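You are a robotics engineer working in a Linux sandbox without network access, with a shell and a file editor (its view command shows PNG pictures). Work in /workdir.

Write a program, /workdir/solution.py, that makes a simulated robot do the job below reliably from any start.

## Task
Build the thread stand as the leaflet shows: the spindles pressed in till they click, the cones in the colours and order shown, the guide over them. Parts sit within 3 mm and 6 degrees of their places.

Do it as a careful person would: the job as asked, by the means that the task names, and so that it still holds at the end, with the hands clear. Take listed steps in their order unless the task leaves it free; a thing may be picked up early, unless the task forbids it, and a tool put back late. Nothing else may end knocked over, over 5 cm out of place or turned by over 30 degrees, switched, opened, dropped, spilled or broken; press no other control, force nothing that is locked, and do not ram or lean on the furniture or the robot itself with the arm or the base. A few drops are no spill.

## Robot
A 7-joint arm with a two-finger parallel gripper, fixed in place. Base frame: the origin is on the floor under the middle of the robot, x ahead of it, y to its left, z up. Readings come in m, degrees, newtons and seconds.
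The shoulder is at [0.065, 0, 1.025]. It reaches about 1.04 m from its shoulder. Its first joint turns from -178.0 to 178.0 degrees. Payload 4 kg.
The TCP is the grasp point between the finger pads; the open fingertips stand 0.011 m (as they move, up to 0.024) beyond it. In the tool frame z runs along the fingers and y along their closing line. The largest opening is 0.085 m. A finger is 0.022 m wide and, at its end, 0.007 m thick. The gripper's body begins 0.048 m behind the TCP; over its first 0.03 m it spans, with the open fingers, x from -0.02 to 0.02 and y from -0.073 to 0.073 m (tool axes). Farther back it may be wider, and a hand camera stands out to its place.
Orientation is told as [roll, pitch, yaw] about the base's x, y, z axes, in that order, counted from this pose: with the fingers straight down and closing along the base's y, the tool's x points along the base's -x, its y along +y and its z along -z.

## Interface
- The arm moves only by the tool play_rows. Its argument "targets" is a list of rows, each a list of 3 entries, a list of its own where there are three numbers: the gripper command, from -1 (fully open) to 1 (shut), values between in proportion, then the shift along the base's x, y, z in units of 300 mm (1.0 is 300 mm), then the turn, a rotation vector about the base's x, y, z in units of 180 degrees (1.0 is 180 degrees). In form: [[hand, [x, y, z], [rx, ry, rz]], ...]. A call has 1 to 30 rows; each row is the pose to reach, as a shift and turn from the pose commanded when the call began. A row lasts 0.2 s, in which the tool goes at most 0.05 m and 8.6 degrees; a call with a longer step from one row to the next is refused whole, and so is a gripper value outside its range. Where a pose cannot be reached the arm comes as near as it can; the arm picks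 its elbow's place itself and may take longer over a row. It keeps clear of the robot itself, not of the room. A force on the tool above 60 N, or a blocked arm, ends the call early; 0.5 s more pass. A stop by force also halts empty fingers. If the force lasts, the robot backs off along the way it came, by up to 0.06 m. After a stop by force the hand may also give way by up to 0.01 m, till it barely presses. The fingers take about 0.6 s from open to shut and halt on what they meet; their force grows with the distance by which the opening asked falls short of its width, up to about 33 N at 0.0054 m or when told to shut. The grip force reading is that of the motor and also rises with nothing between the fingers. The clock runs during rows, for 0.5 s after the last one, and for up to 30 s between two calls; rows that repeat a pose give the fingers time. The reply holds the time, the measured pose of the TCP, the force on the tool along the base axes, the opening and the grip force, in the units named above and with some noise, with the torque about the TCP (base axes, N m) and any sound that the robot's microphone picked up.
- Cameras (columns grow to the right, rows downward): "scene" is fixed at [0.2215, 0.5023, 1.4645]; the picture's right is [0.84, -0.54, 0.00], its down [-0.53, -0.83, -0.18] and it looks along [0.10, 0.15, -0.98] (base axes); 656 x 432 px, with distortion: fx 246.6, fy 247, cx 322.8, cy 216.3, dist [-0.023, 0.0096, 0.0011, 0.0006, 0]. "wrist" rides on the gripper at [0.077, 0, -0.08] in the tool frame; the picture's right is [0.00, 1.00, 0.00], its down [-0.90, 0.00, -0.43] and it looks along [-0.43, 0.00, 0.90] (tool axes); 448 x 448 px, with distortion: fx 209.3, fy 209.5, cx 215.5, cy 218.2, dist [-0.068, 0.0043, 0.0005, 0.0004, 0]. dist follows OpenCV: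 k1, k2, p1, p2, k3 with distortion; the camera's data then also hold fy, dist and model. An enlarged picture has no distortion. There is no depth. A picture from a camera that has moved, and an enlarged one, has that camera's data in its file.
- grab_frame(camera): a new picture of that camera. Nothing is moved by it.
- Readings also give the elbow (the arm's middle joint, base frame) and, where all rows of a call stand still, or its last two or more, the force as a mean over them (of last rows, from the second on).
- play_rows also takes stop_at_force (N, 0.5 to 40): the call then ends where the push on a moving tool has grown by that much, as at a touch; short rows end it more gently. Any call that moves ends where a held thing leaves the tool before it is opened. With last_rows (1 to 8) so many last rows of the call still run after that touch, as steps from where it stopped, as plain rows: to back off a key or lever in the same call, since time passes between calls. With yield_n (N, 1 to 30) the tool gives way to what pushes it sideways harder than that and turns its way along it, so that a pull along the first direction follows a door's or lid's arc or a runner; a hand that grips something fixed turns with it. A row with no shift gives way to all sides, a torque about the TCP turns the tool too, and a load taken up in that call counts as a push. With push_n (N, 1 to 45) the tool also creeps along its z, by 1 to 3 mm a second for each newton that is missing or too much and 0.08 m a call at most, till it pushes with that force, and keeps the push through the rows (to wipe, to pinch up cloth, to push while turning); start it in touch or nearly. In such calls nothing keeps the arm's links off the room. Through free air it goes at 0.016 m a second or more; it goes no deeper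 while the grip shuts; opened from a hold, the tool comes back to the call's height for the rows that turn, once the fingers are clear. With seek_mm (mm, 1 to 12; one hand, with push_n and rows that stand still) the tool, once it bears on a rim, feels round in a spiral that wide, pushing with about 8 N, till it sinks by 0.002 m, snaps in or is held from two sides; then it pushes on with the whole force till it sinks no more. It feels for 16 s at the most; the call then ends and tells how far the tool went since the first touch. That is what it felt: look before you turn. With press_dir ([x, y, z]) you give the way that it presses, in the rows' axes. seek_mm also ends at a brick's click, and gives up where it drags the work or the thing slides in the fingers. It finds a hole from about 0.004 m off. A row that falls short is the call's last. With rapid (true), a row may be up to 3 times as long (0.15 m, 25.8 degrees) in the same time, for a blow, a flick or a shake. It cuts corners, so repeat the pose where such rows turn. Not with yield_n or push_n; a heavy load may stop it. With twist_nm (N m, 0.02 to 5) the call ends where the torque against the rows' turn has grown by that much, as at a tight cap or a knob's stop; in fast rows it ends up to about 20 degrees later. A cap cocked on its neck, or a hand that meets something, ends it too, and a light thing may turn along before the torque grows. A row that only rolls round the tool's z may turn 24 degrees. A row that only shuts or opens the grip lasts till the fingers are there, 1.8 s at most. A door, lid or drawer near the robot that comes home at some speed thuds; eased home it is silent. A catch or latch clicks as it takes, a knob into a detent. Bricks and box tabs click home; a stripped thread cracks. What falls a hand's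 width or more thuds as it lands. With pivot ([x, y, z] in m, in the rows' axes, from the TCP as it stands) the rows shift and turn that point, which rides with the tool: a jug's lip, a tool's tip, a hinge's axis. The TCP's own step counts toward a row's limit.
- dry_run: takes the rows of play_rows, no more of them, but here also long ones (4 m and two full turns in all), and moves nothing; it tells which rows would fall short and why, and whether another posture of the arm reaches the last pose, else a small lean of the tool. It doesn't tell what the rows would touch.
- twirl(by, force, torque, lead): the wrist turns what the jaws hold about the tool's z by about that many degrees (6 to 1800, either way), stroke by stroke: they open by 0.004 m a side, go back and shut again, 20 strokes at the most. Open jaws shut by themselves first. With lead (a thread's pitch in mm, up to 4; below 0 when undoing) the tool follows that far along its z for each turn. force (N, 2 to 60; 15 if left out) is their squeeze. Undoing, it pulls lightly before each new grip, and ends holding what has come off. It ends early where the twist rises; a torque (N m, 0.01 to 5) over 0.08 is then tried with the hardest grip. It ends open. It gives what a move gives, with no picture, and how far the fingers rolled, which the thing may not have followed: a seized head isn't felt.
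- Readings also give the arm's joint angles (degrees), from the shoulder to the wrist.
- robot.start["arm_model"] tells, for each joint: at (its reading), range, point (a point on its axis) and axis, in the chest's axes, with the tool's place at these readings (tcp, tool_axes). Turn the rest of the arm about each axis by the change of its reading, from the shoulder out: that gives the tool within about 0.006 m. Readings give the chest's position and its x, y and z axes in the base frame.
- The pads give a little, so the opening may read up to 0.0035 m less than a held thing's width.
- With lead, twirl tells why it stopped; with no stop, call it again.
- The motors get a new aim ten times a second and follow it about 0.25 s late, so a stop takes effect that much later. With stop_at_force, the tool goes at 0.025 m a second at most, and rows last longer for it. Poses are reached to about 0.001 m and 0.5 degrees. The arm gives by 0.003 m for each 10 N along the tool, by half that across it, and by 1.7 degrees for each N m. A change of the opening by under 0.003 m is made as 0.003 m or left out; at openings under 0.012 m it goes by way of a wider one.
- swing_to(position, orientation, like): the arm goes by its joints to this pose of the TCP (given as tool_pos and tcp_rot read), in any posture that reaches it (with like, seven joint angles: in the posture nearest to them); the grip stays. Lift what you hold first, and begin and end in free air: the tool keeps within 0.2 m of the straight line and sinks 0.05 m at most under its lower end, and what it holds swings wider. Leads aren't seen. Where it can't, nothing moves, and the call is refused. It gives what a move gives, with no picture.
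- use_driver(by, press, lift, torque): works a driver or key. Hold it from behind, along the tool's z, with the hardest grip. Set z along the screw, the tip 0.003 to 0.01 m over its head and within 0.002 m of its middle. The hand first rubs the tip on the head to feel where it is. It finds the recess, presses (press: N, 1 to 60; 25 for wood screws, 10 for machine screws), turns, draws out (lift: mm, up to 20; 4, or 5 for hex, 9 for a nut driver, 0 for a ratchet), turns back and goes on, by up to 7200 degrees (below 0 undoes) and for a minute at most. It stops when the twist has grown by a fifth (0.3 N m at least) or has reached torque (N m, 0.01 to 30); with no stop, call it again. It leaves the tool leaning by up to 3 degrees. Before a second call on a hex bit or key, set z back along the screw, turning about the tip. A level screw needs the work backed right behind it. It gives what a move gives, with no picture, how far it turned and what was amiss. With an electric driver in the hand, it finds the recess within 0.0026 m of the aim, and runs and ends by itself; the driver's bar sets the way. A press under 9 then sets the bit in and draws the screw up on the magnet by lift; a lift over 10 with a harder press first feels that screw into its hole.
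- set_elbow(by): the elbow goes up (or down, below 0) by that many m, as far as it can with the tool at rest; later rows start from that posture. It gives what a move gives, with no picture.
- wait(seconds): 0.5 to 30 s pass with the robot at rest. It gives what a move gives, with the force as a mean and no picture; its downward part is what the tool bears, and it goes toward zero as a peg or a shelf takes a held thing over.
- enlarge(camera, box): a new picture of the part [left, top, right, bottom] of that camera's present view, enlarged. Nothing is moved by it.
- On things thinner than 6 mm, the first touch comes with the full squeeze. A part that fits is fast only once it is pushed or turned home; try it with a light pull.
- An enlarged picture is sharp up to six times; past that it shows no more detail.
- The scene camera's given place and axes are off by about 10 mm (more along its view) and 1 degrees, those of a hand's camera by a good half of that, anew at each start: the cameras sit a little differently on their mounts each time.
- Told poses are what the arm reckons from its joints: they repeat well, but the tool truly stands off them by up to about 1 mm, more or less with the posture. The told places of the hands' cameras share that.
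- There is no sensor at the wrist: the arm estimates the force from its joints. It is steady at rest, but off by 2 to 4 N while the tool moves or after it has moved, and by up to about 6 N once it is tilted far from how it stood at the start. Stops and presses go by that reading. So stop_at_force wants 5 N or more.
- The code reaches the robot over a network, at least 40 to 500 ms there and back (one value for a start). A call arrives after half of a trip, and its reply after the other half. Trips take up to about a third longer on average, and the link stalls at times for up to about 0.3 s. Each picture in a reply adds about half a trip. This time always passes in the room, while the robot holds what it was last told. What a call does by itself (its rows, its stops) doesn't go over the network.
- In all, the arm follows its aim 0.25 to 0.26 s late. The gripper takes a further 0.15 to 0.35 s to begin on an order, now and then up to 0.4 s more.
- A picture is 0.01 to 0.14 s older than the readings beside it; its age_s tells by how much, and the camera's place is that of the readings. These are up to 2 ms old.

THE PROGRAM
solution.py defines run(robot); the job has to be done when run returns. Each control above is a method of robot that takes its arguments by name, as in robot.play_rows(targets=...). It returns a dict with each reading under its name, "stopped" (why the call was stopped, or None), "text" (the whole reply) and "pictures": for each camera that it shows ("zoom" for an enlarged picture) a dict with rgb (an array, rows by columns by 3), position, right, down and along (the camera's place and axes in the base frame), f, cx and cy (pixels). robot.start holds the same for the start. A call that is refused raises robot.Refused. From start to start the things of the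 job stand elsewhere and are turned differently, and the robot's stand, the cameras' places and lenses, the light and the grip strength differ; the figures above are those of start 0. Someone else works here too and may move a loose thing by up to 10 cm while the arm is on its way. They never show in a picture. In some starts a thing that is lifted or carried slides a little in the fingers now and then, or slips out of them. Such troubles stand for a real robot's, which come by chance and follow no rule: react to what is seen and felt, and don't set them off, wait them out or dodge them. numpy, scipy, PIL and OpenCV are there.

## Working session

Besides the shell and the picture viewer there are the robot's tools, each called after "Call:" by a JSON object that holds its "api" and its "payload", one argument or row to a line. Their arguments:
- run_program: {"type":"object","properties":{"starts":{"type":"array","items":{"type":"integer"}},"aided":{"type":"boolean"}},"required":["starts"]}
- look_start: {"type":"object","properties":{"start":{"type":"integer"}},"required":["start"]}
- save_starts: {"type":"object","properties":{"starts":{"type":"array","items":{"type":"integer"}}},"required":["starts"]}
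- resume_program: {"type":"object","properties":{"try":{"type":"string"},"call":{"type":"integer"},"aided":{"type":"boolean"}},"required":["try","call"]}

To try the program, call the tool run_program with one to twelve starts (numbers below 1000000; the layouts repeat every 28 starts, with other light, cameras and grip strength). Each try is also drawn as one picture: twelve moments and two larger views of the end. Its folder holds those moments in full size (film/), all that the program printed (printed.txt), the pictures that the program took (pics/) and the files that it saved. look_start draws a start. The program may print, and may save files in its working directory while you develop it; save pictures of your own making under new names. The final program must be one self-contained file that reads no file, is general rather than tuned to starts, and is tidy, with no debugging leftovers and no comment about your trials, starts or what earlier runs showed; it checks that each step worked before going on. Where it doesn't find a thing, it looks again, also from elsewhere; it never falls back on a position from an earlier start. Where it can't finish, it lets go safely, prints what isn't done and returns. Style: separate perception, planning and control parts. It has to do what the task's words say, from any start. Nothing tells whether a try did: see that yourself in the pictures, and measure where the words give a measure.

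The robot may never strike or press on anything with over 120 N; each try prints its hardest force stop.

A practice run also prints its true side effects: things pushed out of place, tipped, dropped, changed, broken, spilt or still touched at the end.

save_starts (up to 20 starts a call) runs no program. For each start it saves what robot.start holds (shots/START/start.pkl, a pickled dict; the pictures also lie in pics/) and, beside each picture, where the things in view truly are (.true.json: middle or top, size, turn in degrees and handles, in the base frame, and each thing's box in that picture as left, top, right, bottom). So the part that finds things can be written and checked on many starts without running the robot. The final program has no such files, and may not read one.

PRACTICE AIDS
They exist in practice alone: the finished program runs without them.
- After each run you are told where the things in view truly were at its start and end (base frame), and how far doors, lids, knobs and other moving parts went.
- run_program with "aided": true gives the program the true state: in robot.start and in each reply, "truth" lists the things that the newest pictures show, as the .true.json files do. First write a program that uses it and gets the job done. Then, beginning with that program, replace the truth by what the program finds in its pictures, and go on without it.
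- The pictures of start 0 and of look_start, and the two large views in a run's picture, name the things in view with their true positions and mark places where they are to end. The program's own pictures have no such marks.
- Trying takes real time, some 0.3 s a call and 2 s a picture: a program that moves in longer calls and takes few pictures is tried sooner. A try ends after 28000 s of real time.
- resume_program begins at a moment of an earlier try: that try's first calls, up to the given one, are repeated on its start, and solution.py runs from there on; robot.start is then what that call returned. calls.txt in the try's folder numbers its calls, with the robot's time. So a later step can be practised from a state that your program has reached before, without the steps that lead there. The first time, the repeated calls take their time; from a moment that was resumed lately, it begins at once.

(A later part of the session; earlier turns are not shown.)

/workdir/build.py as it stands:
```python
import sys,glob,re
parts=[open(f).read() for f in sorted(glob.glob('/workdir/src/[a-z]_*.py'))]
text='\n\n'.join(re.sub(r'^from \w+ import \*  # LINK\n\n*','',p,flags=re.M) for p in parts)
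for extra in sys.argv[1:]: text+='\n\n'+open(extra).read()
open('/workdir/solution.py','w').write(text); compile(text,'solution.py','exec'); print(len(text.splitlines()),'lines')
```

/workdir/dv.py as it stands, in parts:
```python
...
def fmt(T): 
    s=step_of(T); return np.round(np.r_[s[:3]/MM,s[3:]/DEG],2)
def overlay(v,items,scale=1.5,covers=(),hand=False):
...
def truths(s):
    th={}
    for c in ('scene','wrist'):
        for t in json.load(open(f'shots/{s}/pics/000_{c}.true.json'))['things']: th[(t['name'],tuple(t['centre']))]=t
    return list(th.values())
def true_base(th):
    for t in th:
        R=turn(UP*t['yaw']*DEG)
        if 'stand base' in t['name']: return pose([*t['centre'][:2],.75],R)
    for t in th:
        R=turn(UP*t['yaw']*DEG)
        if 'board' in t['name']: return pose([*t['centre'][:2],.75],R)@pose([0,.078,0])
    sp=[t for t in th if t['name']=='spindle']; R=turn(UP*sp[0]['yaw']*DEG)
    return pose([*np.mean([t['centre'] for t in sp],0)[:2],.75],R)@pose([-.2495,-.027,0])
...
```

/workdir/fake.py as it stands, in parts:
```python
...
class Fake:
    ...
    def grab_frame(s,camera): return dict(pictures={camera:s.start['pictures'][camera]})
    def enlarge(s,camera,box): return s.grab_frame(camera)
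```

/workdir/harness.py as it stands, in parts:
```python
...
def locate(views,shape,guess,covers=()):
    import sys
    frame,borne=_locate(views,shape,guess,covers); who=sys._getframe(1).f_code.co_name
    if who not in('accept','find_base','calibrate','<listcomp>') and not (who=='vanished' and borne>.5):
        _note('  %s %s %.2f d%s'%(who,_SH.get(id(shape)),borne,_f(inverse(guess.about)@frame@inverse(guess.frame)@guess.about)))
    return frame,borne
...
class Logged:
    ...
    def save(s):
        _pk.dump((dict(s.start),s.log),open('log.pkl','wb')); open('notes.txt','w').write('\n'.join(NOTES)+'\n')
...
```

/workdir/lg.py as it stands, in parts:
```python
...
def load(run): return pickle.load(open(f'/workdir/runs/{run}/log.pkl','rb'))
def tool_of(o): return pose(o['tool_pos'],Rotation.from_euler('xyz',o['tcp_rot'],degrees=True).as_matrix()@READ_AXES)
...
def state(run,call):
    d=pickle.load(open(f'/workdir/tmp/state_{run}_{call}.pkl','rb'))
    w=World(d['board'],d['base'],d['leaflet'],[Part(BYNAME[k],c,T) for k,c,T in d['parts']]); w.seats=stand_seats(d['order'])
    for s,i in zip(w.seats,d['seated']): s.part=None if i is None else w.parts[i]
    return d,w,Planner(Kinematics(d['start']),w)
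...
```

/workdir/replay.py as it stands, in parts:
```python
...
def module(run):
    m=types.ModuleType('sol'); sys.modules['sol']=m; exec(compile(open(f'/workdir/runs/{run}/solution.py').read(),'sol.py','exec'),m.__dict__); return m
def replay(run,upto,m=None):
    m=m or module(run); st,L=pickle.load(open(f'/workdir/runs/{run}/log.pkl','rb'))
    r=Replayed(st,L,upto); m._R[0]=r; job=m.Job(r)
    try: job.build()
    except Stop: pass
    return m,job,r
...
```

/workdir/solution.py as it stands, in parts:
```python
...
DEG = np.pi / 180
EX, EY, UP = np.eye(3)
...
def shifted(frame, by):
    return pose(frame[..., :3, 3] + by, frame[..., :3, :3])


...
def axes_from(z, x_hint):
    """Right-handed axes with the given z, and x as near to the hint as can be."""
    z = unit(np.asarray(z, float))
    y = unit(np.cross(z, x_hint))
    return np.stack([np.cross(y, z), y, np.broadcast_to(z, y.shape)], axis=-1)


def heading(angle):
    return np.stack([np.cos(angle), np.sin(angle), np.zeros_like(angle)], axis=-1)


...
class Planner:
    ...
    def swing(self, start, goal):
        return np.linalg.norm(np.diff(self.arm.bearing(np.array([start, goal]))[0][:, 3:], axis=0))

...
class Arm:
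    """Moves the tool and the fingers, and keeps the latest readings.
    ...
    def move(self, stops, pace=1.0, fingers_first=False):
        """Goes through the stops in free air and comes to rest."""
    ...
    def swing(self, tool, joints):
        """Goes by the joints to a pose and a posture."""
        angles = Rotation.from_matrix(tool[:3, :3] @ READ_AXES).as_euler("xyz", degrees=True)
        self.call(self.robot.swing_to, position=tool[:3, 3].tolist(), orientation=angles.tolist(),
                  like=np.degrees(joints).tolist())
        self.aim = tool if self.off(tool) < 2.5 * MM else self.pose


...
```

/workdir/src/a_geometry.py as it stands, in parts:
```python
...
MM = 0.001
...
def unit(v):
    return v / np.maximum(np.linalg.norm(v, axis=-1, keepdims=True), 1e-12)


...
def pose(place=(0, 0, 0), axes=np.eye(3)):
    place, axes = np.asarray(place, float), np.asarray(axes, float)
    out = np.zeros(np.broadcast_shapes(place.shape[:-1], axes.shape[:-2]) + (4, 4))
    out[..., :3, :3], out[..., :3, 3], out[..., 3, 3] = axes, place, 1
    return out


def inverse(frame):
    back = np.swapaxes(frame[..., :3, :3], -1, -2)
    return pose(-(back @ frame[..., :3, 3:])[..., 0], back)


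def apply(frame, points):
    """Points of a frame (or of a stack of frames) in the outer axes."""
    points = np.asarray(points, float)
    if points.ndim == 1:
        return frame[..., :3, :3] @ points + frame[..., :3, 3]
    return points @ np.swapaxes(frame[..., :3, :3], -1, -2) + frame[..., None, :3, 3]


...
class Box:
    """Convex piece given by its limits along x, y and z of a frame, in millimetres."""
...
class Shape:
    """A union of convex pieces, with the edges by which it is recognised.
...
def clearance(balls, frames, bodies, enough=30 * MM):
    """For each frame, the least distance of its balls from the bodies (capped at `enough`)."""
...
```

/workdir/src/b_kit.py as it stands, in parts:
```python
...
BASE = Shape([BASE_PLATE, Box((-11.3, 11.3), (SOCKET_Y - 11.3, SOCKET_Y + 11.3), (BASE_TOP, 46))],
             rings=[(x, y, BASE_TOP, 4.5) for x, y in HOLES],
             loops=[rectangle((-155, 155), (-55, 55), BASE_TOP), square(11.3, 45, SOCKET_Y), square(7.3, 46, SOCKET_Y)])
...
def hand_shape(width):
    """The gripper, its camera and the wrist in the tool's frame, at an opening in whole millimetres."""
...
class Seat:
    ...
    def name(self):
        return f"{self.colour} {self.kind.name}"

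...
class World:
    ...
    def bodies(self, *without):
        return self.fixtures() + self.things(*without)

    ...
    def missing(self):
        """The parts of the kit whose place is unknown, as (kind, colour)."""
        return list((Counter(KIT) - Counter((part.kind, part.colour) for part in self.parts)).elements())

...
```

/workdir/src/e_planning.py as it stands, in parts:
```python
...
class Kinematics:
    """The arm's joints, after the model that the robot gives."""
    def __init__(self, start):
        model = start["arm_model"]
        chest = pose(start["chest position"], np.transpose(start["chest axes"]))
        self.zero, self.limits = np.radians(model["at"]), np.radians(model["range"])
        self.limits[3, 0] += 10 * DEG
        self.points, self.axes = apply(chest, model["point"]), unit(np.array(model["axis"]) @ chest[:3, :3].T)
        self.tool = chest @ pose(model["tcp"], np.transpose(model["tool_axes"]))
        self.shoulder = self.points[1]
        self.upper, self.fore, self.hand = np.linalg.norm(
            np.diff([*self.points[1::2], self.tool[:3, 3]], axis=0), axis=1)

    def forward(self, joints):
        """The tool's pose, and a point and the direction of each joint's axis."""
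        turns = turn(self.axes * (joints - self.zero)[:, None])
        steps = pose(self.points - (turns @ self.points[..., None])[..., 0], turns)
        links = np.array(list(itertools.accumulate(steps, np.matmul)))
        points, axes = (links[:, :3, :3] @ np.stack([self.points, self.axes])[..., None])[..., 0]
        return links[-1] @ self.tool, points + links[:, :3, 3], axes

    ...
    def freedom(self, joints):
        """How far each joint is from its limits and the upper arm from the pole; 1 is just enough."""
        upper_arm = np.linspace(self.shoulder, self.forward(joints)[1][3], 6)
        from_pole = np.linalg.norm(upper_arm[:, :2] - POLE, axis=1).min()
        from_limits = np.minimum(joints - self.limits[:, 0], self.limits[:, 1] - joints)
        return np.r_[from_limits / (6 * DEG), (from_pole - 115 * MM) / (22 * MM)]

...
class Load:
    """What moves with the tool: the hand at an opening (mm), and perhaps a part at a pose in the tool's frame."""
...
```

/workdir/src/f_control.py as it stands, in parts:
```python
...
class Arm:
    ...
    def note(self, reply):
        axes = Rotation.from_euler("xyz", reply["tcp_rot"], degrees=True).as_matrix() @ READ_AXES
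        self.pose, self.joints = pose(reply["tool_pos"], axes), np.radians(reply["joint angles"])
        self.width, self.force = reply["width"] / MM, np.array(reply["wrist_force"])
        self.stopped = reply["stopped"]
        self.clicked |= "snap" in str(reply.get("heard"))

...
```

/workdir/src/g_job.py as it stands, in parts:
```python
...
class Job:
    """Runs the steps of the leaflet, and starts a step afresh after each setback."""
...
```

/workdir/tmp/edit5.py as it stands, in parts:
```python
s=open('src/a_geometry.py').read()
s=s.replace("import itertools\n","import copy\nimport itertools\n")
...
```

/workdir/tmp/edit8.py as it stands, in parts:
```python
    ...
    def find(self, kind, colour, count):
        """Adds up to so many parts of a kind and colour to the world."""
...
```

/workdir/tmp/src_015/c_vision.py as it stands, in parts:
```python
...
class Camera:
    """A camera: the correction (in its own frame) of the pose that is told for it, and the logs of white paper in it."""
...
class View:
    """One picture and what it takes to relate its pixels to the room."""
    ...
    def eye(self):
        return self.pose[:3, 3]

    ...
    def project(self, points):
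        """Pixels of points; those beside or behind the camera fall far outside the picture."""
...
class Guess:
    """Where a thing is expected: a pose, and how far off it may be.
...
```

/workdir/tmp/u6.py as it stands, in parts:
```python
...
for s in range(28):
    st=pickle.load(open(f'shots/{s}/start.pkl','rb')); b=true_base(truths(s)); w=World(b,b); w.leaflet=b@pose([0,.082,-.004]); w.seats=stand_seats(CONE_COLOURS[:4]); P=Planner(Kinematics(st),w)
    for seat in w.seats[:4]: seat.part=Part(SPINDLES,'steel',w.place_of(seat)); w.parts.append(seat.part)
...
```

```bash
cd /workdir && cat > tmp/v1.py <<'E'
import sys,pickle,numpy as np
from replay import *
np.set_printoptions(suppress=True,linewidth=170,precision=1,floatmode='fixed',sign=' ')
run=sys.argv[1]; m=module(run); MM=1e-3
def truth(r,name,near):
    T=[t for t in r.log[-1][2]['truth'] if name in t['name']]
    return np.array(min(T,key=lambda t:np.linalg.norm(t['centre']-near))['centre']) if T else near*np.nan
old=m.Job.sight
def sight(s,seat):
    try: old(s,seat)
    finally:
        r=m._R[0]; l=s.held; w=s.world
        mid=m.apply(s.arm.pose@l.held,l.part.kind.shape.middle); e1=(mid-truth(r,l.part.kind.name,mid))/MM
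        c=seat.carrier.part.middle if seat.carrier else m.apply(w.base,[0,0,.023]); e2=(c-truth(r,seat.carrier.kind.name if seat.carrier else 'stand base',c))/MM
        print(r.i,l.part.kind.name[:7],'held err',e1,'seat err',e2,'diff',e1-e2,'cam',m.unit(s.arm.pose[:3,0]),flush=True)
m.Job.sight=sight
oldr=m.relocate
def relocate(v,w,p):
    ok=oldr(v,w,p); print(m._R[0].i,'   take',p.kind.name[:7],(p.middle-truth(m._R[0],p.kind.name,p.middle))/MM); return ok
m.relocate=relocate
replay(run,int(sys.argv[2]),m)
E
(./py tmp/v1.py 016_start6 240 > tmp/v1_6.txt 2>&1 &) ; ./py tmp/v1.py 016_start1 158 > tmp/v1_1.txt 2>&1; sleep 20; cat tmp/v1_6.txt tmp/v1_1.txt
```

```text
17    take spindle [ 0.7  1.8 -0.0]
27 spindle held err [-0.0  0.1 -0.6] seat err [ 0.0  1.1 -0.6] diff [-0.0 -1.0  0.0] cam [-0.0  1.0  0.3]
35    take spindle [ 0.9  1.3  0.3]
45 spindle held err [-0.5  0.0  0.5] seat err [-0.1  0.6 -1.1] diff [-0.4 -0.5  1.6] cam [-0.0  1.0  0.3]
53    take spindle [ 0.4  1.7  0.5]
63 spindle held err [-0.6  0.3  0.1] seat err [ 0.1  1.0 -0.7] diff [-0.7 -0.7  0.7] cam [-0.0  1.0  0.3]
Setback: the steel spindle didn't find its way in
74 spindle held err [-0.7 -0.2 -0.5] seat err [-0.0  1.2 -0.1] diff [-0.6 -1.3 -0.4] cam [-0.0  0.9  0.3]
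89    take spindle [ 0.3  1.6  0.1]
99 spindle held err [-0.4  1.3  0.8] seat err [ 0.1  1.3 -0.0] diff [-0.4  0.0  0.8] cam [ 0.7  0.7  0.3]
Setback: the steel spindle didn't find its way in
110 spindle held err [-0.4  0.5  0.3] seat err [ 0.1  1.5 -0.1] diff [-0.6 -1.0  0.3] cam [ 0.7  0.7  0.3]
126    take cone ho [ 1.3  0.9 -1.5]
136 cone ho held err [-0.2  0.5 -1.1] seat err [ 1.2  0.7  0.6] diff [-1.4 -0.2 -1.7] cam [ 0.0  0.8  0.6]
Setback: the black cone holder didn't find its way in
147 cone ho held err [-0.2 -0.2 -1.2] seat err [ 1.3  1.1 -0.7] diff [-1.5 -1.3 -0.5] cam [ 0.0  0.8  0.6]
165    take cone ho [ 1.8  0.9 -0.5]
175 cone ho held err [-0.9  1.4 -0.4] seat err [ 1.2  1.3  0.4] diff [-2.1  0.1 -0.8] cam [ 0.8 -0.0  0.6]
182    take cone ho [ 0.4  0.8 -1.8]
192 cone ho held err [-1.1  0.5 -0.3] seat err [ 0.4  0.8  0.3] diff [-1.5 -0.3 -0.7] cam [ 0.6  0.6  0.5]
Setback: the black cone holder didn't find its way in
203 cone ho held err [-0.7  0.8 -0.4] seat err [ 0.3  0.9  0.6] diff [-1.1 -0.1 -1.0] cam [ 0.6  0.6  0.5]
210    take cone ho [ 0.8  0.5 -1.4]
220 cone ho held err [-1.2  1.1 -0.4] seat err [ 0.5  1.6  0.2] diff [-1.7 -0.5 -0.6] cam [ 0.6  0.6  0.6]
Setback: the black cone holder didn't find its way in
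231 cone ho held err [-0.4  0.2 -0.7] seat err [ 0.5  1.6  0.3] diff [-0.9 -1.4 -1.0] cam [ 0.6  0.6  0.6]
17    take spindle [-0.3  0.3  0.7]
27 spindle held err [ 0.1 -0.4  1.1] seat err [-0.5 -1.2 -0.3] diff [ 0.6  0.8  1.3] cam [ 0.0  1.0  0.3]
35    take spindle [-0.7  0.4  0.7]
45 spindle held err [-0.1 -1.2  0.6] seat err [-0.3 -1.0  0.2] diff [ 0.2 -0.2  0.4] cam [ 0.0  1.0  0.3]
52    take spindle [-0.2 -0.3  1.1]
62 spindle held err [-0.1  0.4  1.5] seat err [-0.1 -1.0  0.4] diff [ 0.0  1.4  1.1] cam [ 0.0  1.0  0.3]
70    take spindle [-0.9 -0.8  1.2]
80 spindle held err [-0.6  0.2  0.9] seat err [-0.7 -1.0  0.0] diff [ 0.1  1.2  0.9] cam [ 0.7  0.7  0.3]
87    take cone ho [-0.3 -1.1 -0.1]
97 cone ho held err [ 0.0 -0.7  0.4] seat err [-0.4 -1.2  0.4] diff [ 0.4  0.5 -0.1] cam [-0.0  0.8  0.6]
104    take cone ho [-2.1 -0.3  3.5]
Setback: a part isn't where it was
107    take cone ho [-1.3 -0.2  0.6]
117 cone ho held err [-1.4 -0.2  0.1] seat err [-1.0 -0.9 -0.1] diff [-0.3  0.7  0.2] cam [ 0.8 -0.0  0.6]
124    take cone ho [-0.2 -0.6  0.4]
134 cone ho held err [-0.7 -0.6  0.4] seat err [-0.6 -0.8  0.4] diff [-0.1  0.2 -0.1] cam [ 0.6  0.6  0.6]
144    take cone ho [-1.0 -0.3  0.2]
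154 cone ho held err [-0.8 -0.1 -0.8] seat err [-1.4 -1.1  0.2] diff [ 0.7  1.0 -1.0] cam [ 0.7  0.4  0.6]
```

```bash
cd /workdir && cat > tmp/v2.py <<'E'
from lg import *
for run in sys.argv[1:]:
    st,L=load(run); cam=Camera(); first=View(st['pictures']['wrist'],cam,tool_of(st),hand_shape(85))
    last=None; D=[];W=[]
    for i,(n,k,o,t) in enumerate(L,1):
        if 'tool_pos' in o: last=tool_of(o)
        if n in('grab_frame','enlarge') and k['camera']=='wrist':
            v=View(*o['pictures'].values(),cam); tool=v.told@inverse(first.told)@first.tool
            D.append(fmt(inverse(last)@tool)); W.append((tool-last)[:3,3]/MM)
    print(run,'tool-frame mean',np.mean(D,0),'sd',np.std(D,0),'world',np.mean(W,0),np.std(W,0), 'mount',fmt(inverse(first.tool)@first.told))
E
./py tmp/v2.py 016_start0 016_start1 016_start6 016_start14
```

```text
016_start0 tool-frame mean [ 1.45 -0.34  0.17  0.01 -0.    0.03] sd [0.25 0.39 0.25 0.04 0.04 0.03] world [0.23 1.38 0.49] [0.43 0.26 0.26] mount [ 76.2    0.44 -80.2  -19.97 -19.97  88.36]
016_start1 tool-frame mean [-0.4   0.09 -0.11 -0.07  0.09 -0.08] sd [0.24 0.36 0.27 0.05 0.07 0.04] world [-0.27 -0.44 -0.06] [0.25 0.19 0.27] mount [ 77.3   -0.17 -80.3  -20.01 -20.05  88.43]
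016_start6 tool-frame mean [ 1.1   0.43  0.16 -0.02  0.02 -0.01] sd [0.37 0.23 0.29 0.04 0.03 0.03] world [0.87 0.67 0.34] [0.47 0.29 0.27] mount [ 76.2    0.21 -80.4  -19.97 -20.02  88.42]
016_start14 tool-frame mean [-0.26 -0.68 -0.17 -0.1   0.02 -0.02] sd [0.26 0.26 0.23 0.05 0.05 0.03] world [-0.76 -0.13  0.05] [0.21 0.25 0.19] mount [ 77.4    0.24 -80.1  -19.98 -20.09  88.24]
```

```bash
cd /workdir && cat > tmp/v3.py <<'E'
from lg import *
for run in sys.argv[1:]:
    st,L=load(run); cam=Camera(); first=View(st['pictures']['wrist'],cam,tool_of(st),hand_shape(85))
    last=None; D=[];W=[];T=[]
    nom=np.array([.077,0,-.08])
    print(run,'start world resid',(first.told[:3,3]-apply(first.tool,nom))/MM)
    for i,(n,k,o,t) in enumerate(L,1):
        if 'tool_pos' in o: last=tool_of(o)
        if n in('grab_frame','enlarge') and k['camera']=='wrist':
            v=View(*o['pictures'].values(),cam)
            D.append(fmt(inverse(last)@v.told)); W.append((v.told[:3,3]-apply(last,nom))/MM); T.append((last,v.told,i,n))
    print('  tool-frame mean',np.mean(D,0),'sd',np.std(D,0),'world',np.mean(W,0),np.std(W,0))
    A=np.vstack([np.c_[l[:3,:3],np.eye(3)] for l,v,_,_ in T]); b=np.concatenate([(v-l)[:3,3] for l,v,_,_ in T])/MM
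    x=np.linalg.lstsq(A,b,rcond=None)[0]; print('  fit tool',x[:3],'world',x[3:],'resid',(A@x-b).reshape(-1,3).std(0))
    if run.endswith('t6'):
        for (l,v,i,n),w in list(zip(T,W))[:26]: print('   ',i,n,w)
E
./py tmp/v3.py 016_start0 016_start1 016_start6 016_start14 015_start1 015_start3
```

```text
016_start0 start world resid [0.8  0.44 0.2 ]
  tool-frame mean [ 77.65   0.15 -80.02 -19.96 -19.99  88.38] sd [0.25 0.37 0.26 0.04 0.05 0.04] world [0.39 0.56 0.32] [0.19 0.2  0.25]
  fit tool [ 76.88   0.06 -79.75] world [0.33 0.58 0.6 ] resid [0.19 0.2  0.24]
016_start1 start world resid [-0.3  -0.17  0.3 ]
  tool-frame mean [ 76.77  -0.28 -80.54 -20.   -19.91  88.39] sd [0.25 0.41 0.29 0.07 0.07 0.04] world [-0.59 -0.31  0.38] [0.22 0.17 0.26]
  fit tool [ 76.97  -0.03 -79.87] world [-0.59 -0.34  0.51] resid [0.22 0.17 0.26]
016_start6 start world resid [0.8  0.21 0.4 ]
  tool-frame mean [ 77.28   0.59 -80.26 -19.98 -19.99  88.42] sd [0.39 0.24 0.3  0.03 0.04 0.03] world [ 0.7  -0.13  0.38] [0.2  0.18 0.24]
  fit tool [ 76.92  -0.02 -79.69] world [ 0.69 -0.18  0.69] resid [0.2  0.18 0.24]
    5 grab_frame [ 0.62 -0.11  0.13]
    7 grab_frame [1.08 0.09 0.43]
    8 enlarge [1.18 0.09 0.23]
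    10 grab_frame [0.48 0.01 0.56]
    12 grab_frame [ 0.56 -0.27  0.59]
    14 grab_frame [ 0.45 -0.01  0.4 ]
    16 grab_frame [ 1.   -0.18  0.21]
    17 enlarge [ 1.   -0.18  0.21]
    22 grab_frame [ 0.61 -0.41  0.22]
    23 enlarge [ 0.51 -0.41  0.22]
    25 enlarge [ 0.86 -0.29  0.71]
    27 enlarge [ 0.57 -0.01  0.22]
    32 grab_frame [ 0.9  -0.21  0.12]
    34 grab_frame [0.38 0.02 0.31]
    35 enlarge [0.38 0.02 0.51]
    40 grab_frame [ 0.71 -0.01  0.62]
    41 enlarge [0.71 0.09 0.62]
    43 enlarge [ 0.33 -0.41  0.62]
    45 enlarge [ 0.71 -0.11  0.52]
    50 grab_frame [ 0.75 -0.13  0.14]
    52 grab_frame [0.27 0.29 0.52]
    53 enlarge [0.27 0.39 0.72]
    58 grab_frame [0.75 0.19 0.52]
    59 enlarge [0.85 0.19 0.62]
    61 enlarge [ 0.45 -0.01  0.62]
    63 enlarge [ 1.05 -0.01  0.62]
016_start14 start world resid [-0.4   0.24  0.1 ]
  tool-frame mean [ 77.11  -0.61 -80.3  -20.05 -19.99  88.25] sd [0.29 0.28 0.25 0.06 0.05 0.03] world [-0.69  0.11  0.31] [0.2  0.18 0.18]
  fit tool [ 77.    -0.05 -79.81] world [-0.67  0.04  0.47] resid [0.19 0.18 0.18]
015_start1 start world resid [-0.3  -0.17  0.3 ]
  tool-frame mean [ 76.71  -0.31 -80.48 -19.99 -19.94  88.38] sd [0.32 0.43 0.22 0.06 0.04 0.05] world [-0.61 -0.33  0.34] [0.24 0.18 0.24]
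  fit tool [ 76.97   0.03 -79.79] world [-0.65 -0.36  0.55] resid [0.23 0.18 0.24]
015_start3 start world resid [-0.4  0.1  0.2]
  tool-frame mean [ 77.05  -0.38 -80.17 -20.09 -20.01  88.37] sd [0.29 0.25 0.24 0.05 0.06 0.04] world [-0.44  0.15  0.19] [0.22 0.19 0.21]
  fit tool [ 76.89   0.03 -79.82] world [-0.46  0.18  0.39] resid [0.21 0.19 0.22]
```

```bash
cd /workdir && ./py lg.py 016_start6 275 283 80 | cut -c1-220; ./py - <<'E'
from lg import *
st,L=load('016_start6')
for i in range(274,282):
    o=L[i][2]
    if 'joint angles' in o: print(i+1,o['joint angles'],o['elbow'],o['text'][o['text'].find('chest axes'):][60:500].replace('\n',' '))
print(st['arm_model']['range'])
for s in range(28):
    d=pickle.load(open(f'shots/{s}/start.pkl','rb')); b=true_base(truths(s)); k=Kinematics(d)
    print(s,d['tool_pos'],d['tcp_rot'],np.round(d['joint angles']).astype(int),'pole %.2f'%k.freedom(np.radians(d['joint angles']))[-1],'base',b[:2,3].round(2),'inb',(apply(inverse(b),np.array(d['tool_pos']))/MM).round(0))
E
```

```text
275 play_ t588.1 r2111 7 [  6.  -22.6  66. ]  p [381.  508.4 927.5] e [-0.2 -0.6  0.2] [ 0. -0. -0.] F [-2.  2. -1.] w54.5  
276 grab_frame r2113
277 play_ t623.5 r2231 21 [-163.9  323.4 -105.6]  p [216.  832.2 831.9] e [-1.3 -0.2 10.2] [-0.2  1.   0.5] F [-2. -0. 12.] w75.6  
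278 play_ t654.7 r2657 2 [  0.9  -0.4 -10.1]  p [215.7 832.  831.7] e [-2.5  0.  20.1] [-0.4  2.2  0.9] F [-0. -3. 20.] w75.6  
279 play_ t685.9 r3103 2 [ 1.2 -0.2 -9.9]  p [216.5 832.3 831.4] e [-2.8  0.5 29.7] [0.1 4.  0.5] F [-1. -5. 28.] w75.6  
280 play_ t717.6 r3455 2 [ 0.4 -0.5 -9.6]  p [219.9 834.2 831. ] e [ 0.2  3.  38.9] [ 0.3  6.7 -1.7] F [0. 1. 1.] w75.6  stopped in row 2: the arm was blocked (hand on something outside); the commanded
281 play_ t749.0 r3552 3 [-3.  -2.4 -9.2]  p [220.2 832.7 830.9] e [3.3 0.9 9.1] [ 0.3  0.2 -0.1] F [1. 4. 9.] w75.6  
282 play_ t754.8 r3563 25 [  46.1 -397.5  278.5]  p [ 264.9  433.6 1100.6] e [ 1.9 -0.7  0.3] [ 0.9 -0.4  0.1] F [-2.  1.  1.] w75.6  
275 [19.1, 53.6, -65.2, 77.8, 40.6, 60.1, 23.8] [0.3801, 0.101, 1.2791] 0]]
277 [79.3, 64.2, -14.2, 57.0, 61.3, 29.3, -88.9] [0.136, 0.37, 1.2089] 003, 1.0]]
278 [79.4, 64.2, -13.9, 57.1, 61.2, 29.0, -89.1] [0.1351, 0.3711, 1.2099] 1, -0.0006, 1.0]]
279 [79.4, 64.2, -13.7, 57.2, 61.3, 28.6, -90.5] [0.135, 0.371, 1.2088] 1, -0.0008, 1.0]]
280 [79.4, 64.7, -13.8, 55.4, 59.2, 30.1, -89.6] [0.1351, 0.372, 1.206] .0001, 0.0, 1.0]] stops so far: 1 stopped in row 2: the arm was blocked (hand on something outside); the commanded pose is now the measured one
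281 [80.4, 64.1, -11.4, 57.5, 61.4, 28.1, -90.8] [0.1281, 0.3721, 1.2101] 001, 1.0]] stops so far: 1
282 [38.8, 28.7, -46.7, 67.1, 20.9, 91.4, -15.4] [0.219, 0.119, 1.396] 0]] stops so far: 1
[[-175.0, 175.0], [-126.0, 126.0], [-175.0, 175.0], [2.0, 145.0], [-175.0, 175.0], [-117.0, 117.0], [-175.0, 175.0]]
0 [-0.0402, 0.4585, 1.0252] [0.1, 0.0, 0.0] [ 94  24 -12  81   5  76  73] pole 0.55 base [0.29 0.57] inb [-153. -310.  275.]
1 [0.3263, 0.3237, 1.0465] [0.0, 0.0, 0.1] [ 49  16  -2  88   1  76 129] pole 4.02 base [0.39 0.54] inb [ 102. -197.  296.]
2 [0.433, 0.1548, 1.0778] [0.0, 0.0, 0.1] [-20  23 -63  85  20  85 137] pole 3.97 base [0.39 0.61] inb [ 347. -290.  328.]
3 [0.1856, 0.4126, 1.0625] [0.0, 0.0, 0.0] [ 73  17   0  83   0  80 107] pole 2.77 base [0.32 0.6 ] inb [  40. -232.  312.]
4 [0.5018, 0.0077, 0.9942] [-0.1, 0.0, 0.1] [-42  44 -81  89  44  85 139] pole 3.89 base [0.36 0.5 ] inb [ 449. -246.  244.]
5 [0.4998, 0.0167, 1.0759] [0.0, 0.0, 0.0] [135 -44  87  81  44  98 138] pole 3.84 base [0.36 0.5 ] inb [ 442. -241.  326.]
6 [0.0951, 0.4504, 1.0147] [0.2, 0.0, 0.1] [83 21 -4 86  1 73 94] pole 1.83 base [0.36 0.57] inb [-101. -270.  265.]
7 [-0.0487, 0.4569, 1.0091] [-0.1, 0.0, 0.0] [ 94  24 -13  83   6  73  72] pole 0.50 base [0.32 0.53] inb [-208. -317.  259.]
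8 [0.4551, 0.2962, 1.0706] [0.0, -0.1, 0.1] [ 31  26  -9  69   4  86 140] pole 4.10 base [0.25 0.61] inb [363. -75. 321.]
9 [0.2125, 0.4075, 1.0179] [0.0, 0.0, 0.1] [ 67  19  -3  89   1  72 110] pole 3.18 base [0.39 0.54] inb [ -37. -218.  268.]
10 [0.2183, 0.4044, 1.0861] [0.0, 0.0, 0.0] [ 67  17  -2  79   1  84 111] pole 3.21 base [0.36 0.5 ] inb [ -32. -166.  336.]
11 [0.1634, 0.45, 1.0259] [0.0, 0.0, 0.0] [ 77  22   1  83   0  75 103] pole 2.36 base [0.36 0.57] inb [ -53. -222.  276.]
12 [0.046, 0.4345, 1.0296] [0.0, 0.0, 0.0] [92 18  0 87  0 74 88] pole 0.91 base [0.29 0.57] inb [ -75. -266.  280.]
13 [0.0857, 0.452, 1.0205] [0.0, 0.0, 0.0] [84 21 -3 85  1 74 92] pole 1.69 base [0.36 0.5 ] inb [-159. -225.  270.]
14 [-0.0766, 0.4538, 1.0054] [0.1, 0.0, 0.0] [ 94  26 -20  82   9  73  66] pole 0.58 base [0.25 0.53] inb [-175. -289.  255.]
15 [0.1987, 0.4146, 1.0413] [0.0, 0.0, 0.1] [ 70  18  -2  85   0  76 108] pole 2.98 base [0.32 0.54] inb [  -2. -172.  291.]
16 [0.4779, 0.0921, 1.0261] [0.0, 0.0, 0.1] [-28  31 -65  88  28  80 141] pole 3.95 base [0.25 0.53] inb [ 473. -153.  276.]
17 [0.347, 0.2534, 1.0382] [0.0, 0.0, -0.1] [ 32  12 -11  95   2  74 136] pole 4.10 base [0.32 0.6 ] inb [ 266. -231.  288.]
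18 [0.454, 0.2987, 1.0562] [0.0, 0.0, 0.1] [ 34  26  -5  71   2  83 141] pole 4.09 base [0.29 0.64] inb [ 360. -124.  306.]
19 [0.3838, 0.2686, 1.0286] [0.0, 0.0, 0.1] [ 29  17 -15  90   4  74 136] pole 4.08 base [0.39 0.6 ] inb [ 231. -244.  279.]
20 [0.4298, 0.1636, 1.0247] [0.0, 0.0, 0.1] [ -4  18 -38  93  12  73 145] pole 4.03 base [0.36 0.5 ] inb [ 288. -186.  275.]
21 [0.4489, 0.3061, 1.0583] [0.0, 0.0, 0.0] [ 35  26  -5  71   2  83 140] pole 4.10 base [0.39 0.54] inb [ 201. -122.  308.]
22 [0.463, 0.2844, 1.0401] [0.0, 0.0, 0.0] [ 28  26 -11  74   5  80 141] pole 4.09 base [ 0.54 -0.15] inb [434.  81. 290.]
23 [0.2362, 0.3945, 1.0462] [0.0, 0.0, 0.0] [ 66  17   0  86   0  77 114] pole 3.29 base [0.36 0.5 ] inb [ -12. -160.  296.]
24 [0.4559, 0.0632, 1.0574] [0.1, 0.0, 0.0] [-35  24 -64  88  22  81 149] pole 3.91 base [0.39 0.61] inb [ 428. -339.  307.]
25 [0.262, 0.351, 1.0218] [0.0, 0.0, 0.0] [ 59  15  -1  94   0  71 120] pole 3.68 base [0.39 0.6 ] inb [  87. -272.  272.]
26 [-0.041, 0.4423, 1.0306] [0.0, -0.1, 0.3] [ 92  22 -15  83   6  76  72] pole 0.75 base [0.39 0.61] inb [-191. -422.  281.]
27 [0.188, 0.4135, 1.0392] [0.0, 0.0, 0.1] [ 72  18   0  86   0  76 107] pole 2.80 base [0.32 0.54] inb [  -9. -181.  289.]
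```

```bash
cd /workdir && ls runs/016_start6 runs/016_start6/film | head -40; (./py replay.py 016_start14 227 > tmp/r14.txt 2>&1 &); (./py replay.py 016_start6 276 > tmp/r6.txt 2>&1 &) ; sleep 1
```

```text
runs/016_start6:
calls.txt
film
film.png
log.pkl
notes.txt
pics
printed.txt
solution.py

runs/016_start6/film:
00_0s.png
01_22s.png
02_74s.png
03_101s.png
04_136s.png
05_174s.png
06_218s.png
07_275s.png
08_346s.png
09_458s.png
10_568s.png
11_755s.png
```

View /workdir/runs/016_start6/film.png

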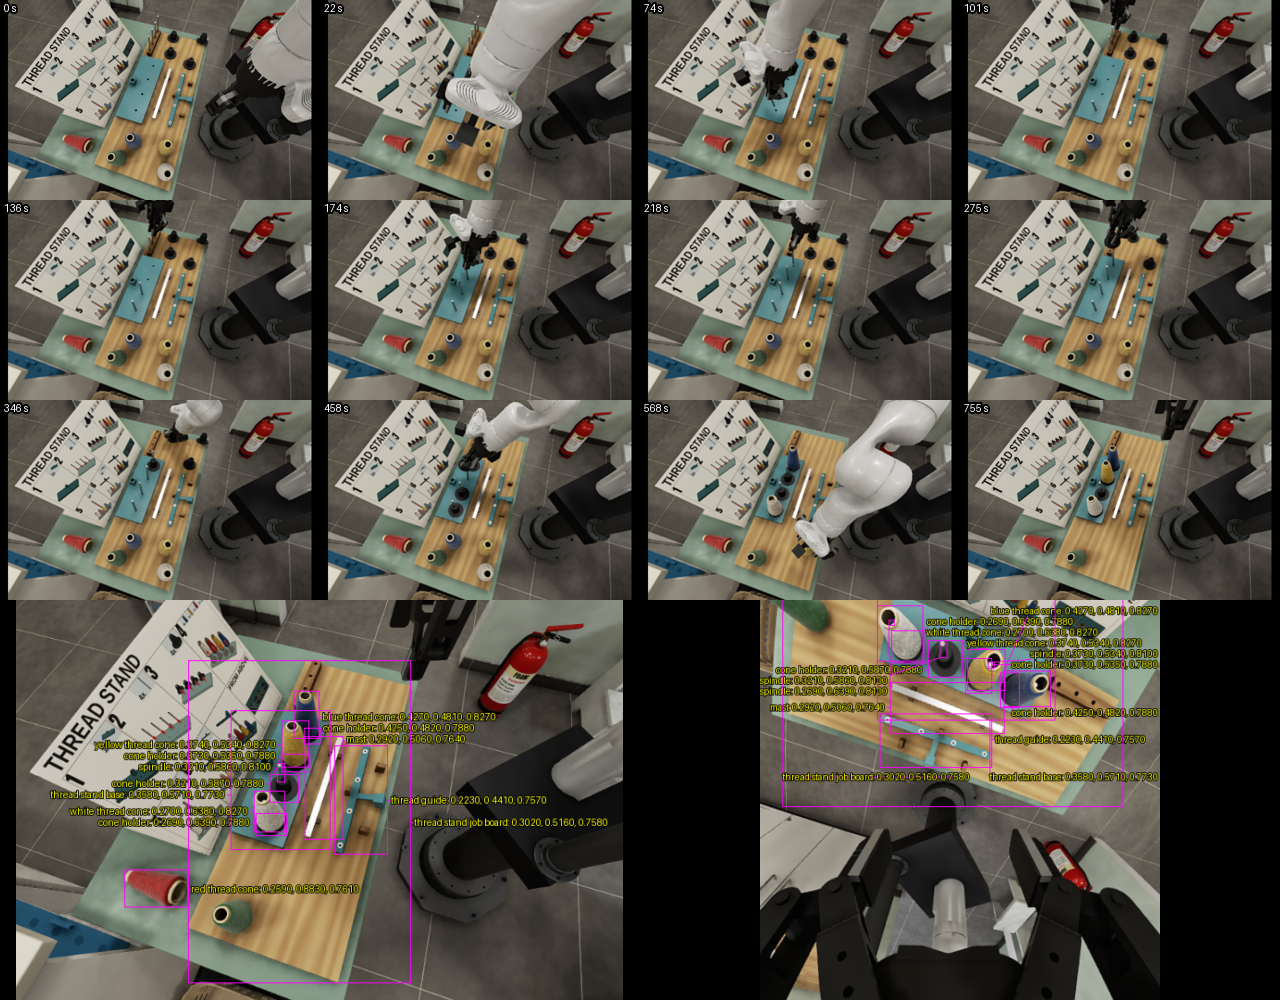

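```bash
cd /workdir && sleep 100; cat tmp/r6.txt tmp/r14.txt | cut -c1-200; ./py - <<'E'
from lg import *
st,L=load('016_start6')
d,w,pl=state('016_start6',276)
for p in w.parts: print(p.kind.name,p.colour,(p.middle/MM).round(0))
print(w.missing())
T=tool_of(L[276][2]); print(T.round(3))
B=Load(76).balls
for sh,F in w.bodies():
    c=clearance(B,T,[(sh,F)],0.1)
    if c<0.05: print(fmt(F),c)
print({(t['name'],tuple(t['centre'])) for n,k,o,_ in L for t in o.get('truth',[]) if 'green' in t['name']})
E
```

```text
Setback: the steel spindle didn't find its way in
Setback: the steel spindle didn't find its way in
Setback: the black cone holder didn't find its way in
Setback: the black cone holder didn't find its way in
Setback: the black cone holder didn't find its way in
276 88.42600417137146
 276   is_seated cone 0.97 d[0.2 1.4 1.2 -0.1 -0.1 0.0]
 276 deliver done
 276 plan red cone c11.7 o25 take[-297.9 132.2 23.7 -102.4 -92.3 -24.9] leave[227.6 -136.0 31.0 -168.7 0.1 -62.7] PARK
Setback: the arm was held up (stopped in row 3: the arm was blocked (arm near the robot's body); the commanded pose is now the measured one)
Setback: the arm was held up (stopped in row 2: the arm was blocked (arm near the robot's body); the commanded pose is now the measured one)
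Setback: the arm was held up (stopped in row 3: the arm was blocked (arm near the robot's body); the commanded pose is now the measured one)
Setback: the arm was held up (stopped in row 2: the arm was blocked (arm near the robot's body); the commanded pose is now the measured one)
Setback: the arm was held up (stopped in row 2: the arm was blocked (arm near the robot's body); the commanded pose is now the measured one)
Setback: the arm was held up (stopped in row 2: the arm was blocked (arm near the robot's body); the commanded pose is now the measured one)
Setback: the steel spindle didn't find its way in
Setback: there is no place to leave the part
227 73.24405145645142
 224   relocate mast 0.75 d[-0.6 1.2 0.5 1.1 -1.7 0.2]
 227 take width 11.9
 227 deliver SETBACK there is no place to leave the part
spindle steel [269. 638. 810.]
spindle steel [321. 586. 810.]
spindle steel [374. 534. 810.]
spindle steel [426. 482. 809.]
mast white [294. 505. 765.]
guide teal [224. 442. 756.]
cone holder black [269. 638. 788.]
cone holder black [321. 586. 788.]
cone holder black [426. 482. 787.]
cone holder black [374. 534. 788.]
cone red [259. 883. 762.]
cone yellow [374. 534. 827.]
cone green [137. 767. 801.]
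cone blue [426. 482. 826.]
cone white [269. 638. 827.]
[]
[[ 0.65  0.68  0.32  0.22]
 [ 0.41 -0.68  0.61  0.83]
 [ 0.64 -0.27 -0.72  0.83]
 [ 0.    0.    0.    1.  ]]
[416.14 628.73 746.48   0.08   0.03 -44.75] 0.03584900749556229
[221.31 843.73 766.94  42.79 107.17  97.53] 0.02921032205711824
[136.51 766.73 745.61  -0.     0.    -5.12] 0.018789538243737722
{('green thread cone', (0.136, 0.765, 0.805)), ('green thread cone', (0.136, 0.766, 0.805)), ('green thread cone', (0.136, 0.767, 0.805))}
```

```bash
cd /workdir && ./py - <<'E'
from lg import *
st,L=load('016_start6')
d,w,pl=state('016_start6',276)
g=[p for p in w.parts if p.colour=='green'][0]
for c in (277,278,279,281):
    o=L[c-1][2]; T=tool_of(o); F=np.array(o['wrist_force'])-(0,0,0); M=np.array(o['wrist_torque'])
    r=np.cross(F,M)/(F@F)
    print(c,F,M,'line point',(T[:3,3]+r)/MM,'dir',unit(F))
T=tool_of(L[276][2])
top=np.array([.136,.766,.86]); print('top in tool',apply(inverse(T),top)/MM, 'up in tool',T[2,:3])
k=Kinematics(st); j=np.radians(L[276][2]['joint angles']); t,P,A=k.forward(j); print(P/MM, apply(inverse(T),P)/MM)
E
ls runs/016_start6/pics | tail -3
```

```text
277 [-2.4 -0.2 12.5] [-1.11  0.54 -0.57] line point [175.05 738.14 822.53] dir [-0.19 -0.02  0.98]
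278 [-0.3 -2.7 20.5] [-1.06  1.32  0.09] line point [151.85 781.25 824.08] dir [-0.01 -0.13  0.99]
279 [-1.2 -4.7 28.1] [-1.74  1.78  0.13] line point [154.24 772.36 818.72] dir [-0.04 -0.16  0.99]
281 [0.7 4.2 8.9] [-0.91  0.57 -0.57] line point [143.49 753.6  874.26] dir [0.07 0.43 0.9 ]
top in tool [-61.37 -17.21 -86.66] up in tool [ 0.64 -0.27 -0.72]
[[  60.      0.02  896.5 ]
 [  65.25   -1.01 1024.9 ]
 [ 106.62  183.95 1116.38]
 [ 135.54  370.53 1209.4 ]
 [ 119.78  551.85 1107.65]
 [ 114.82  643.72 1055.15]
 [ 168.89  745.67  933.88]] [[-399.7   441.49 -605.27]
 [-314.85  411.45 -696.98]
 [-154.16  289.61 -636.77]
 [   0.01  157.76 -580.72]
 [  -1.32   51.   -401.61]
 [  -0.62   -0.77 -309.19]
 [  -1.05   -0.67 -141.79]]
313_wrist.png
317_wrist.json
317_wrist.png
```

```bash
cd /workdir && ./py - <<'E'
import cv2,numpy as np
a=cv2.imread('runs/016_start6/film/00_0s.png'); b=cv2.imread('runs/016_start6/film/10_568s.png'); print(a.shape)
g=lambda x:(255*(x/255.)**0.55).astype(np.uint8)
h,w=a.shape[:2]
A=cv2.resize(g(a[int(.2*h):int(.75*h),int(.6*w):]),None,fx=2.4,fy=2.4,interpolation=cv2.INTER_CUBIC)
B=cv2.resize(g(b[int(.35*h):int(.9*h),int(.45*w):int(.85*w)]),None,fx=2.4,fy=2.4,interpolation=cv2.INTER_CUBIC)
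n=min(len(A),len(B)); cv2.imwrite('tmp/h.png',np.hstack([A[:n],B[:n]]))
E
```

```text
(400, 640, 3)
```

View /workdir/tmp/h.png

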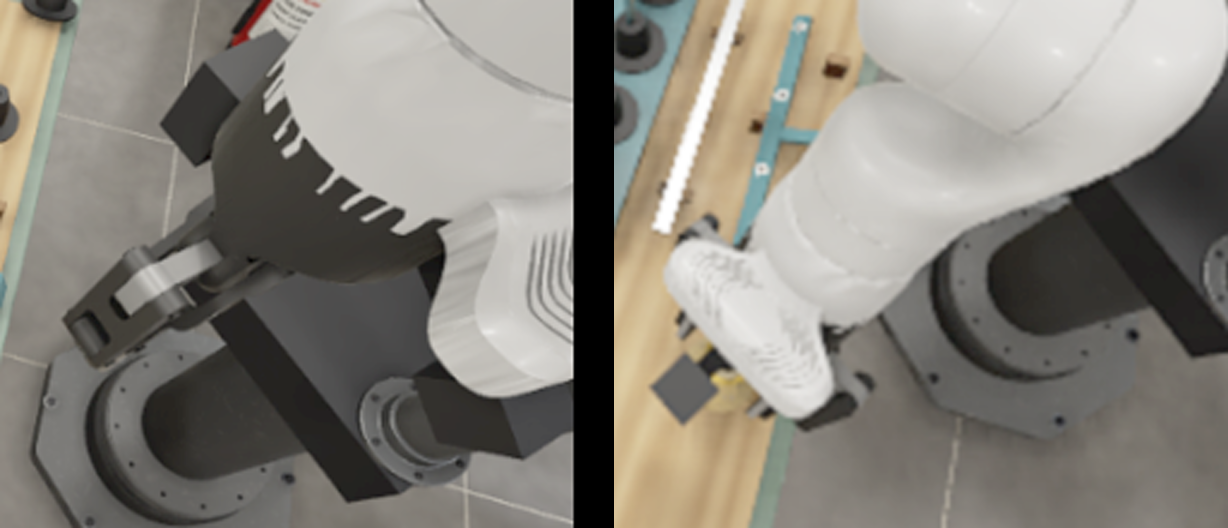

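```bash
cd /workdir && cat > tmp/v4.py <<'E'
from lg import *
ims=[]
extra=[Box(*eval(a)) for a in sys.argv[1:]]
for s in (6,3,10,11,13,23,25,1):
    d=pickle.load(open(f'shots/{s}/start.pkl','rb')); T=tool_of(d); v=View(d['pictures']['scene'],Camera())
    b=true_base(truths(s))
    # correct camera by base
    f,borne=locate([v],BASE,Guess(b,(15,15,15,1.5,1.5,2),b)); v.told=b@inverse(f)@v.told if False else v.told
    v.covers=[(Shape(hand_shape(85).pieces[:4]+extra),T)]
    im=overlay(v,[],scale=4,hand=True); c=v.project(apply(T,[0,0,-.08]))*4
    x0,y0=np.clip((c-200).astype(int),0,[im.shape[1]-400,im.shape[0]-400]); ims.append(im[y0:y0+400,x0:x0+400])
cv2.imwrite('tmp/h.png',np.vstack([np.hstack(ims[:4]),np.hstack(ims[4:])]))
E
./py tmp/v4.py
```

```text
(no output)
```

View /workdir/tmp/h.png

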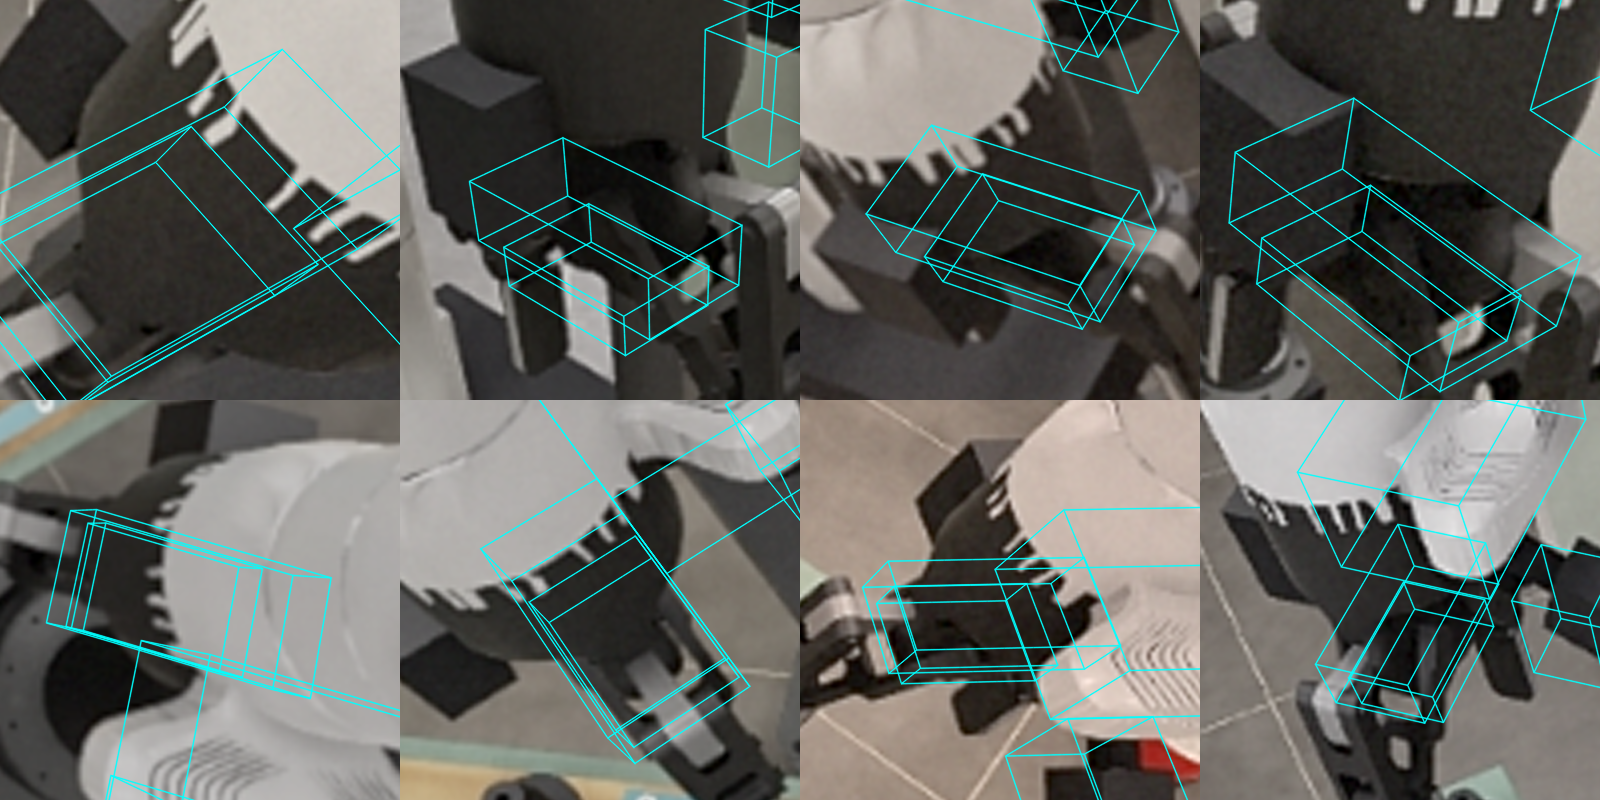

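```bash
cd /workdir && cat > exp_hand.py <<'E'
def run(robot):
    import pickle
    r=Logged(robot); arm=Arm(r); out=[]
    way=heading(np.array(65*DEG))
    place=np.array([.30,.64,1.16])
    arm.move([shifted(arm.aim,UP*.1)])
    for x in (UP,np.cross(UP,way),-np.cross(UP,way)):
        T=pose(place,axes_from(way,x))
        try: arm.swing(T,arm.joints)
        except Setback as e: print(e); continue
        v=View(r.grab_frame(camera='scene')['pictures']['scene'],Camera())
        c=v.project(apply(arm.pose,[0,0,-.09])); box=[int(c[0]-100),int(c[1]-100),int(c[0]+100),int(c[1]+100)]
        r.enlarge(camera='scene',box=box); print(arm.pose.round(3),box)
    r.save()
E
python3 build.py harness.py exp_hand.py; tail -3 solution.py
```

```text
2085 lines
        c=v.project(apply(arm.pose,[0,0,-.09])); box=[int(c[0]-100),int(c[1]-100),int(c[0]+100),int(c[1]+100)]
        r.enlarge(camera='scene',box=box); print(arm.pose.round(3),box)
    r.save()
```

Call:
{"api": "run_program", "payload": {
  "starts": [3],
  "aided": true
}}

```text
start 3: the program ran to its end; ended at 17 s after 8 calls; force stops 0; side effects: none; picture: runs/017_start3/film.png
truly, at the start (base frame, m): cone holder middle [0.353, 0.387, 0.77], turned 155.0 degrees; white thread cone middle [0.048, 0.683, 0.805], turned 50.0 degrees; cone holder middle [0.407, 0.258, 0.77], turned 174.0 degrees; red thread cone middle [-0.01, 0.796, 0.797], turned 171.0 degrees; cone holder middle [0.448, 0.436, 0.77], turned 126.0 degrees; yellow thread cone middle [0.083, 0.606, 0.805], turned 52.0 degrees; cone holder middle [0.542, 0.345, 0.77], turned 150.0 degrees; blue thread cone middle [0.126, 0.706, 0.805], turned -45.0 degrees; mast middle [0.257, 0.54, 0.764], turned -134.0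 degrees; thread guide middle [0.204, 0.487, 0.77], turned -45.0 degrees; spindle middle [0.472, 0.494, 0.805], turned -45.0 degrees; spindle middle [0.503, 0.463, 0.805], turned -45.0 degrees; spindle middle [0.533, 0.433, 0.805], turned -45.0 degrees; spindle middle [0.564, 0.402, 0.805], turned -45.0 degrees; thread stand job board middle [0.267, 0.55, 0.758], turned -45.0 degrees; thread stand base middle [0.322, 0.605, 0.773], turned -45.0 degrees
truly, at the end (base frame, m): cone holder middle [0.353, 0.387, 0.77], turned 155.0 degrees; white thread cone middle [0.048, 0.683, 0.805], turned 50.0 degrees; cone holder middle [0.407, 0.258, 0.77], turned 174.0 degrees; red thread cone middle [-0.01, 0.796, 0.797], turned 171.0 degrees; cone holder middle [0.448, 0.436, 0.77], turned 126.0 degrees; yellow thread cone middle [0.083, 0.606, 0.805], turned 52.0 degrees; cone holder middle [0.542, 0.345, 0.77], turned 150.0 degrees; blue thread cone middle [0.126, 0.706, 0.805], turned -45.0 degrees; mast middle [0.257, 0.54, 0.764], turned -134.0 degrees; thread guide middle [0.204, 0.487, 0.77], turned -45.0 degrees; spindle middle [0.472, 0.494, 0.805], turned -45.0 degrees; spindle middle [0.503, 0.463, 0.805], turned -45.0 degrees; spindle middle [0.533, 0.433, 0.805], turned -45.0 degrees; spindle middle [0.564, 0.402, 0.805], turned -45.0 degrees; thread stand leaflet middle [0.449, 0.732, 0.873], turned -45.0 degrees; thread stand base middle [0.322, 0.605, 0.773], turned -45.0 degrees
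the robot refused a move (it found no way there; nothing moved)
[[-9.05e-01 -1.00e-03  4.26e-01  3.00e-01]
 [ 4.26e-01  2.00e-03  9.05e-01  6.40e-01]
 [-2.00e-03  1.00e+00 -2.00e-03  1.16e+00]
 [ 0.00e+00  0.00e+00  0.00e+00  1.00e+00]] [259, 72, 459, 272]
[[ 9.07e-01  1.00e-03  4.21e-01  3.00e-01]
 [-4.21e-01  2.00e-03  9.07e-01  6.40e-01]
 [-0.00e+00 -1.00e+00  2.00e-03  1.16e+00]
 [ 0.00e+00  0.00e+00  0.00e+00  1.00e+00]] [259, 72, 459, 272]
```

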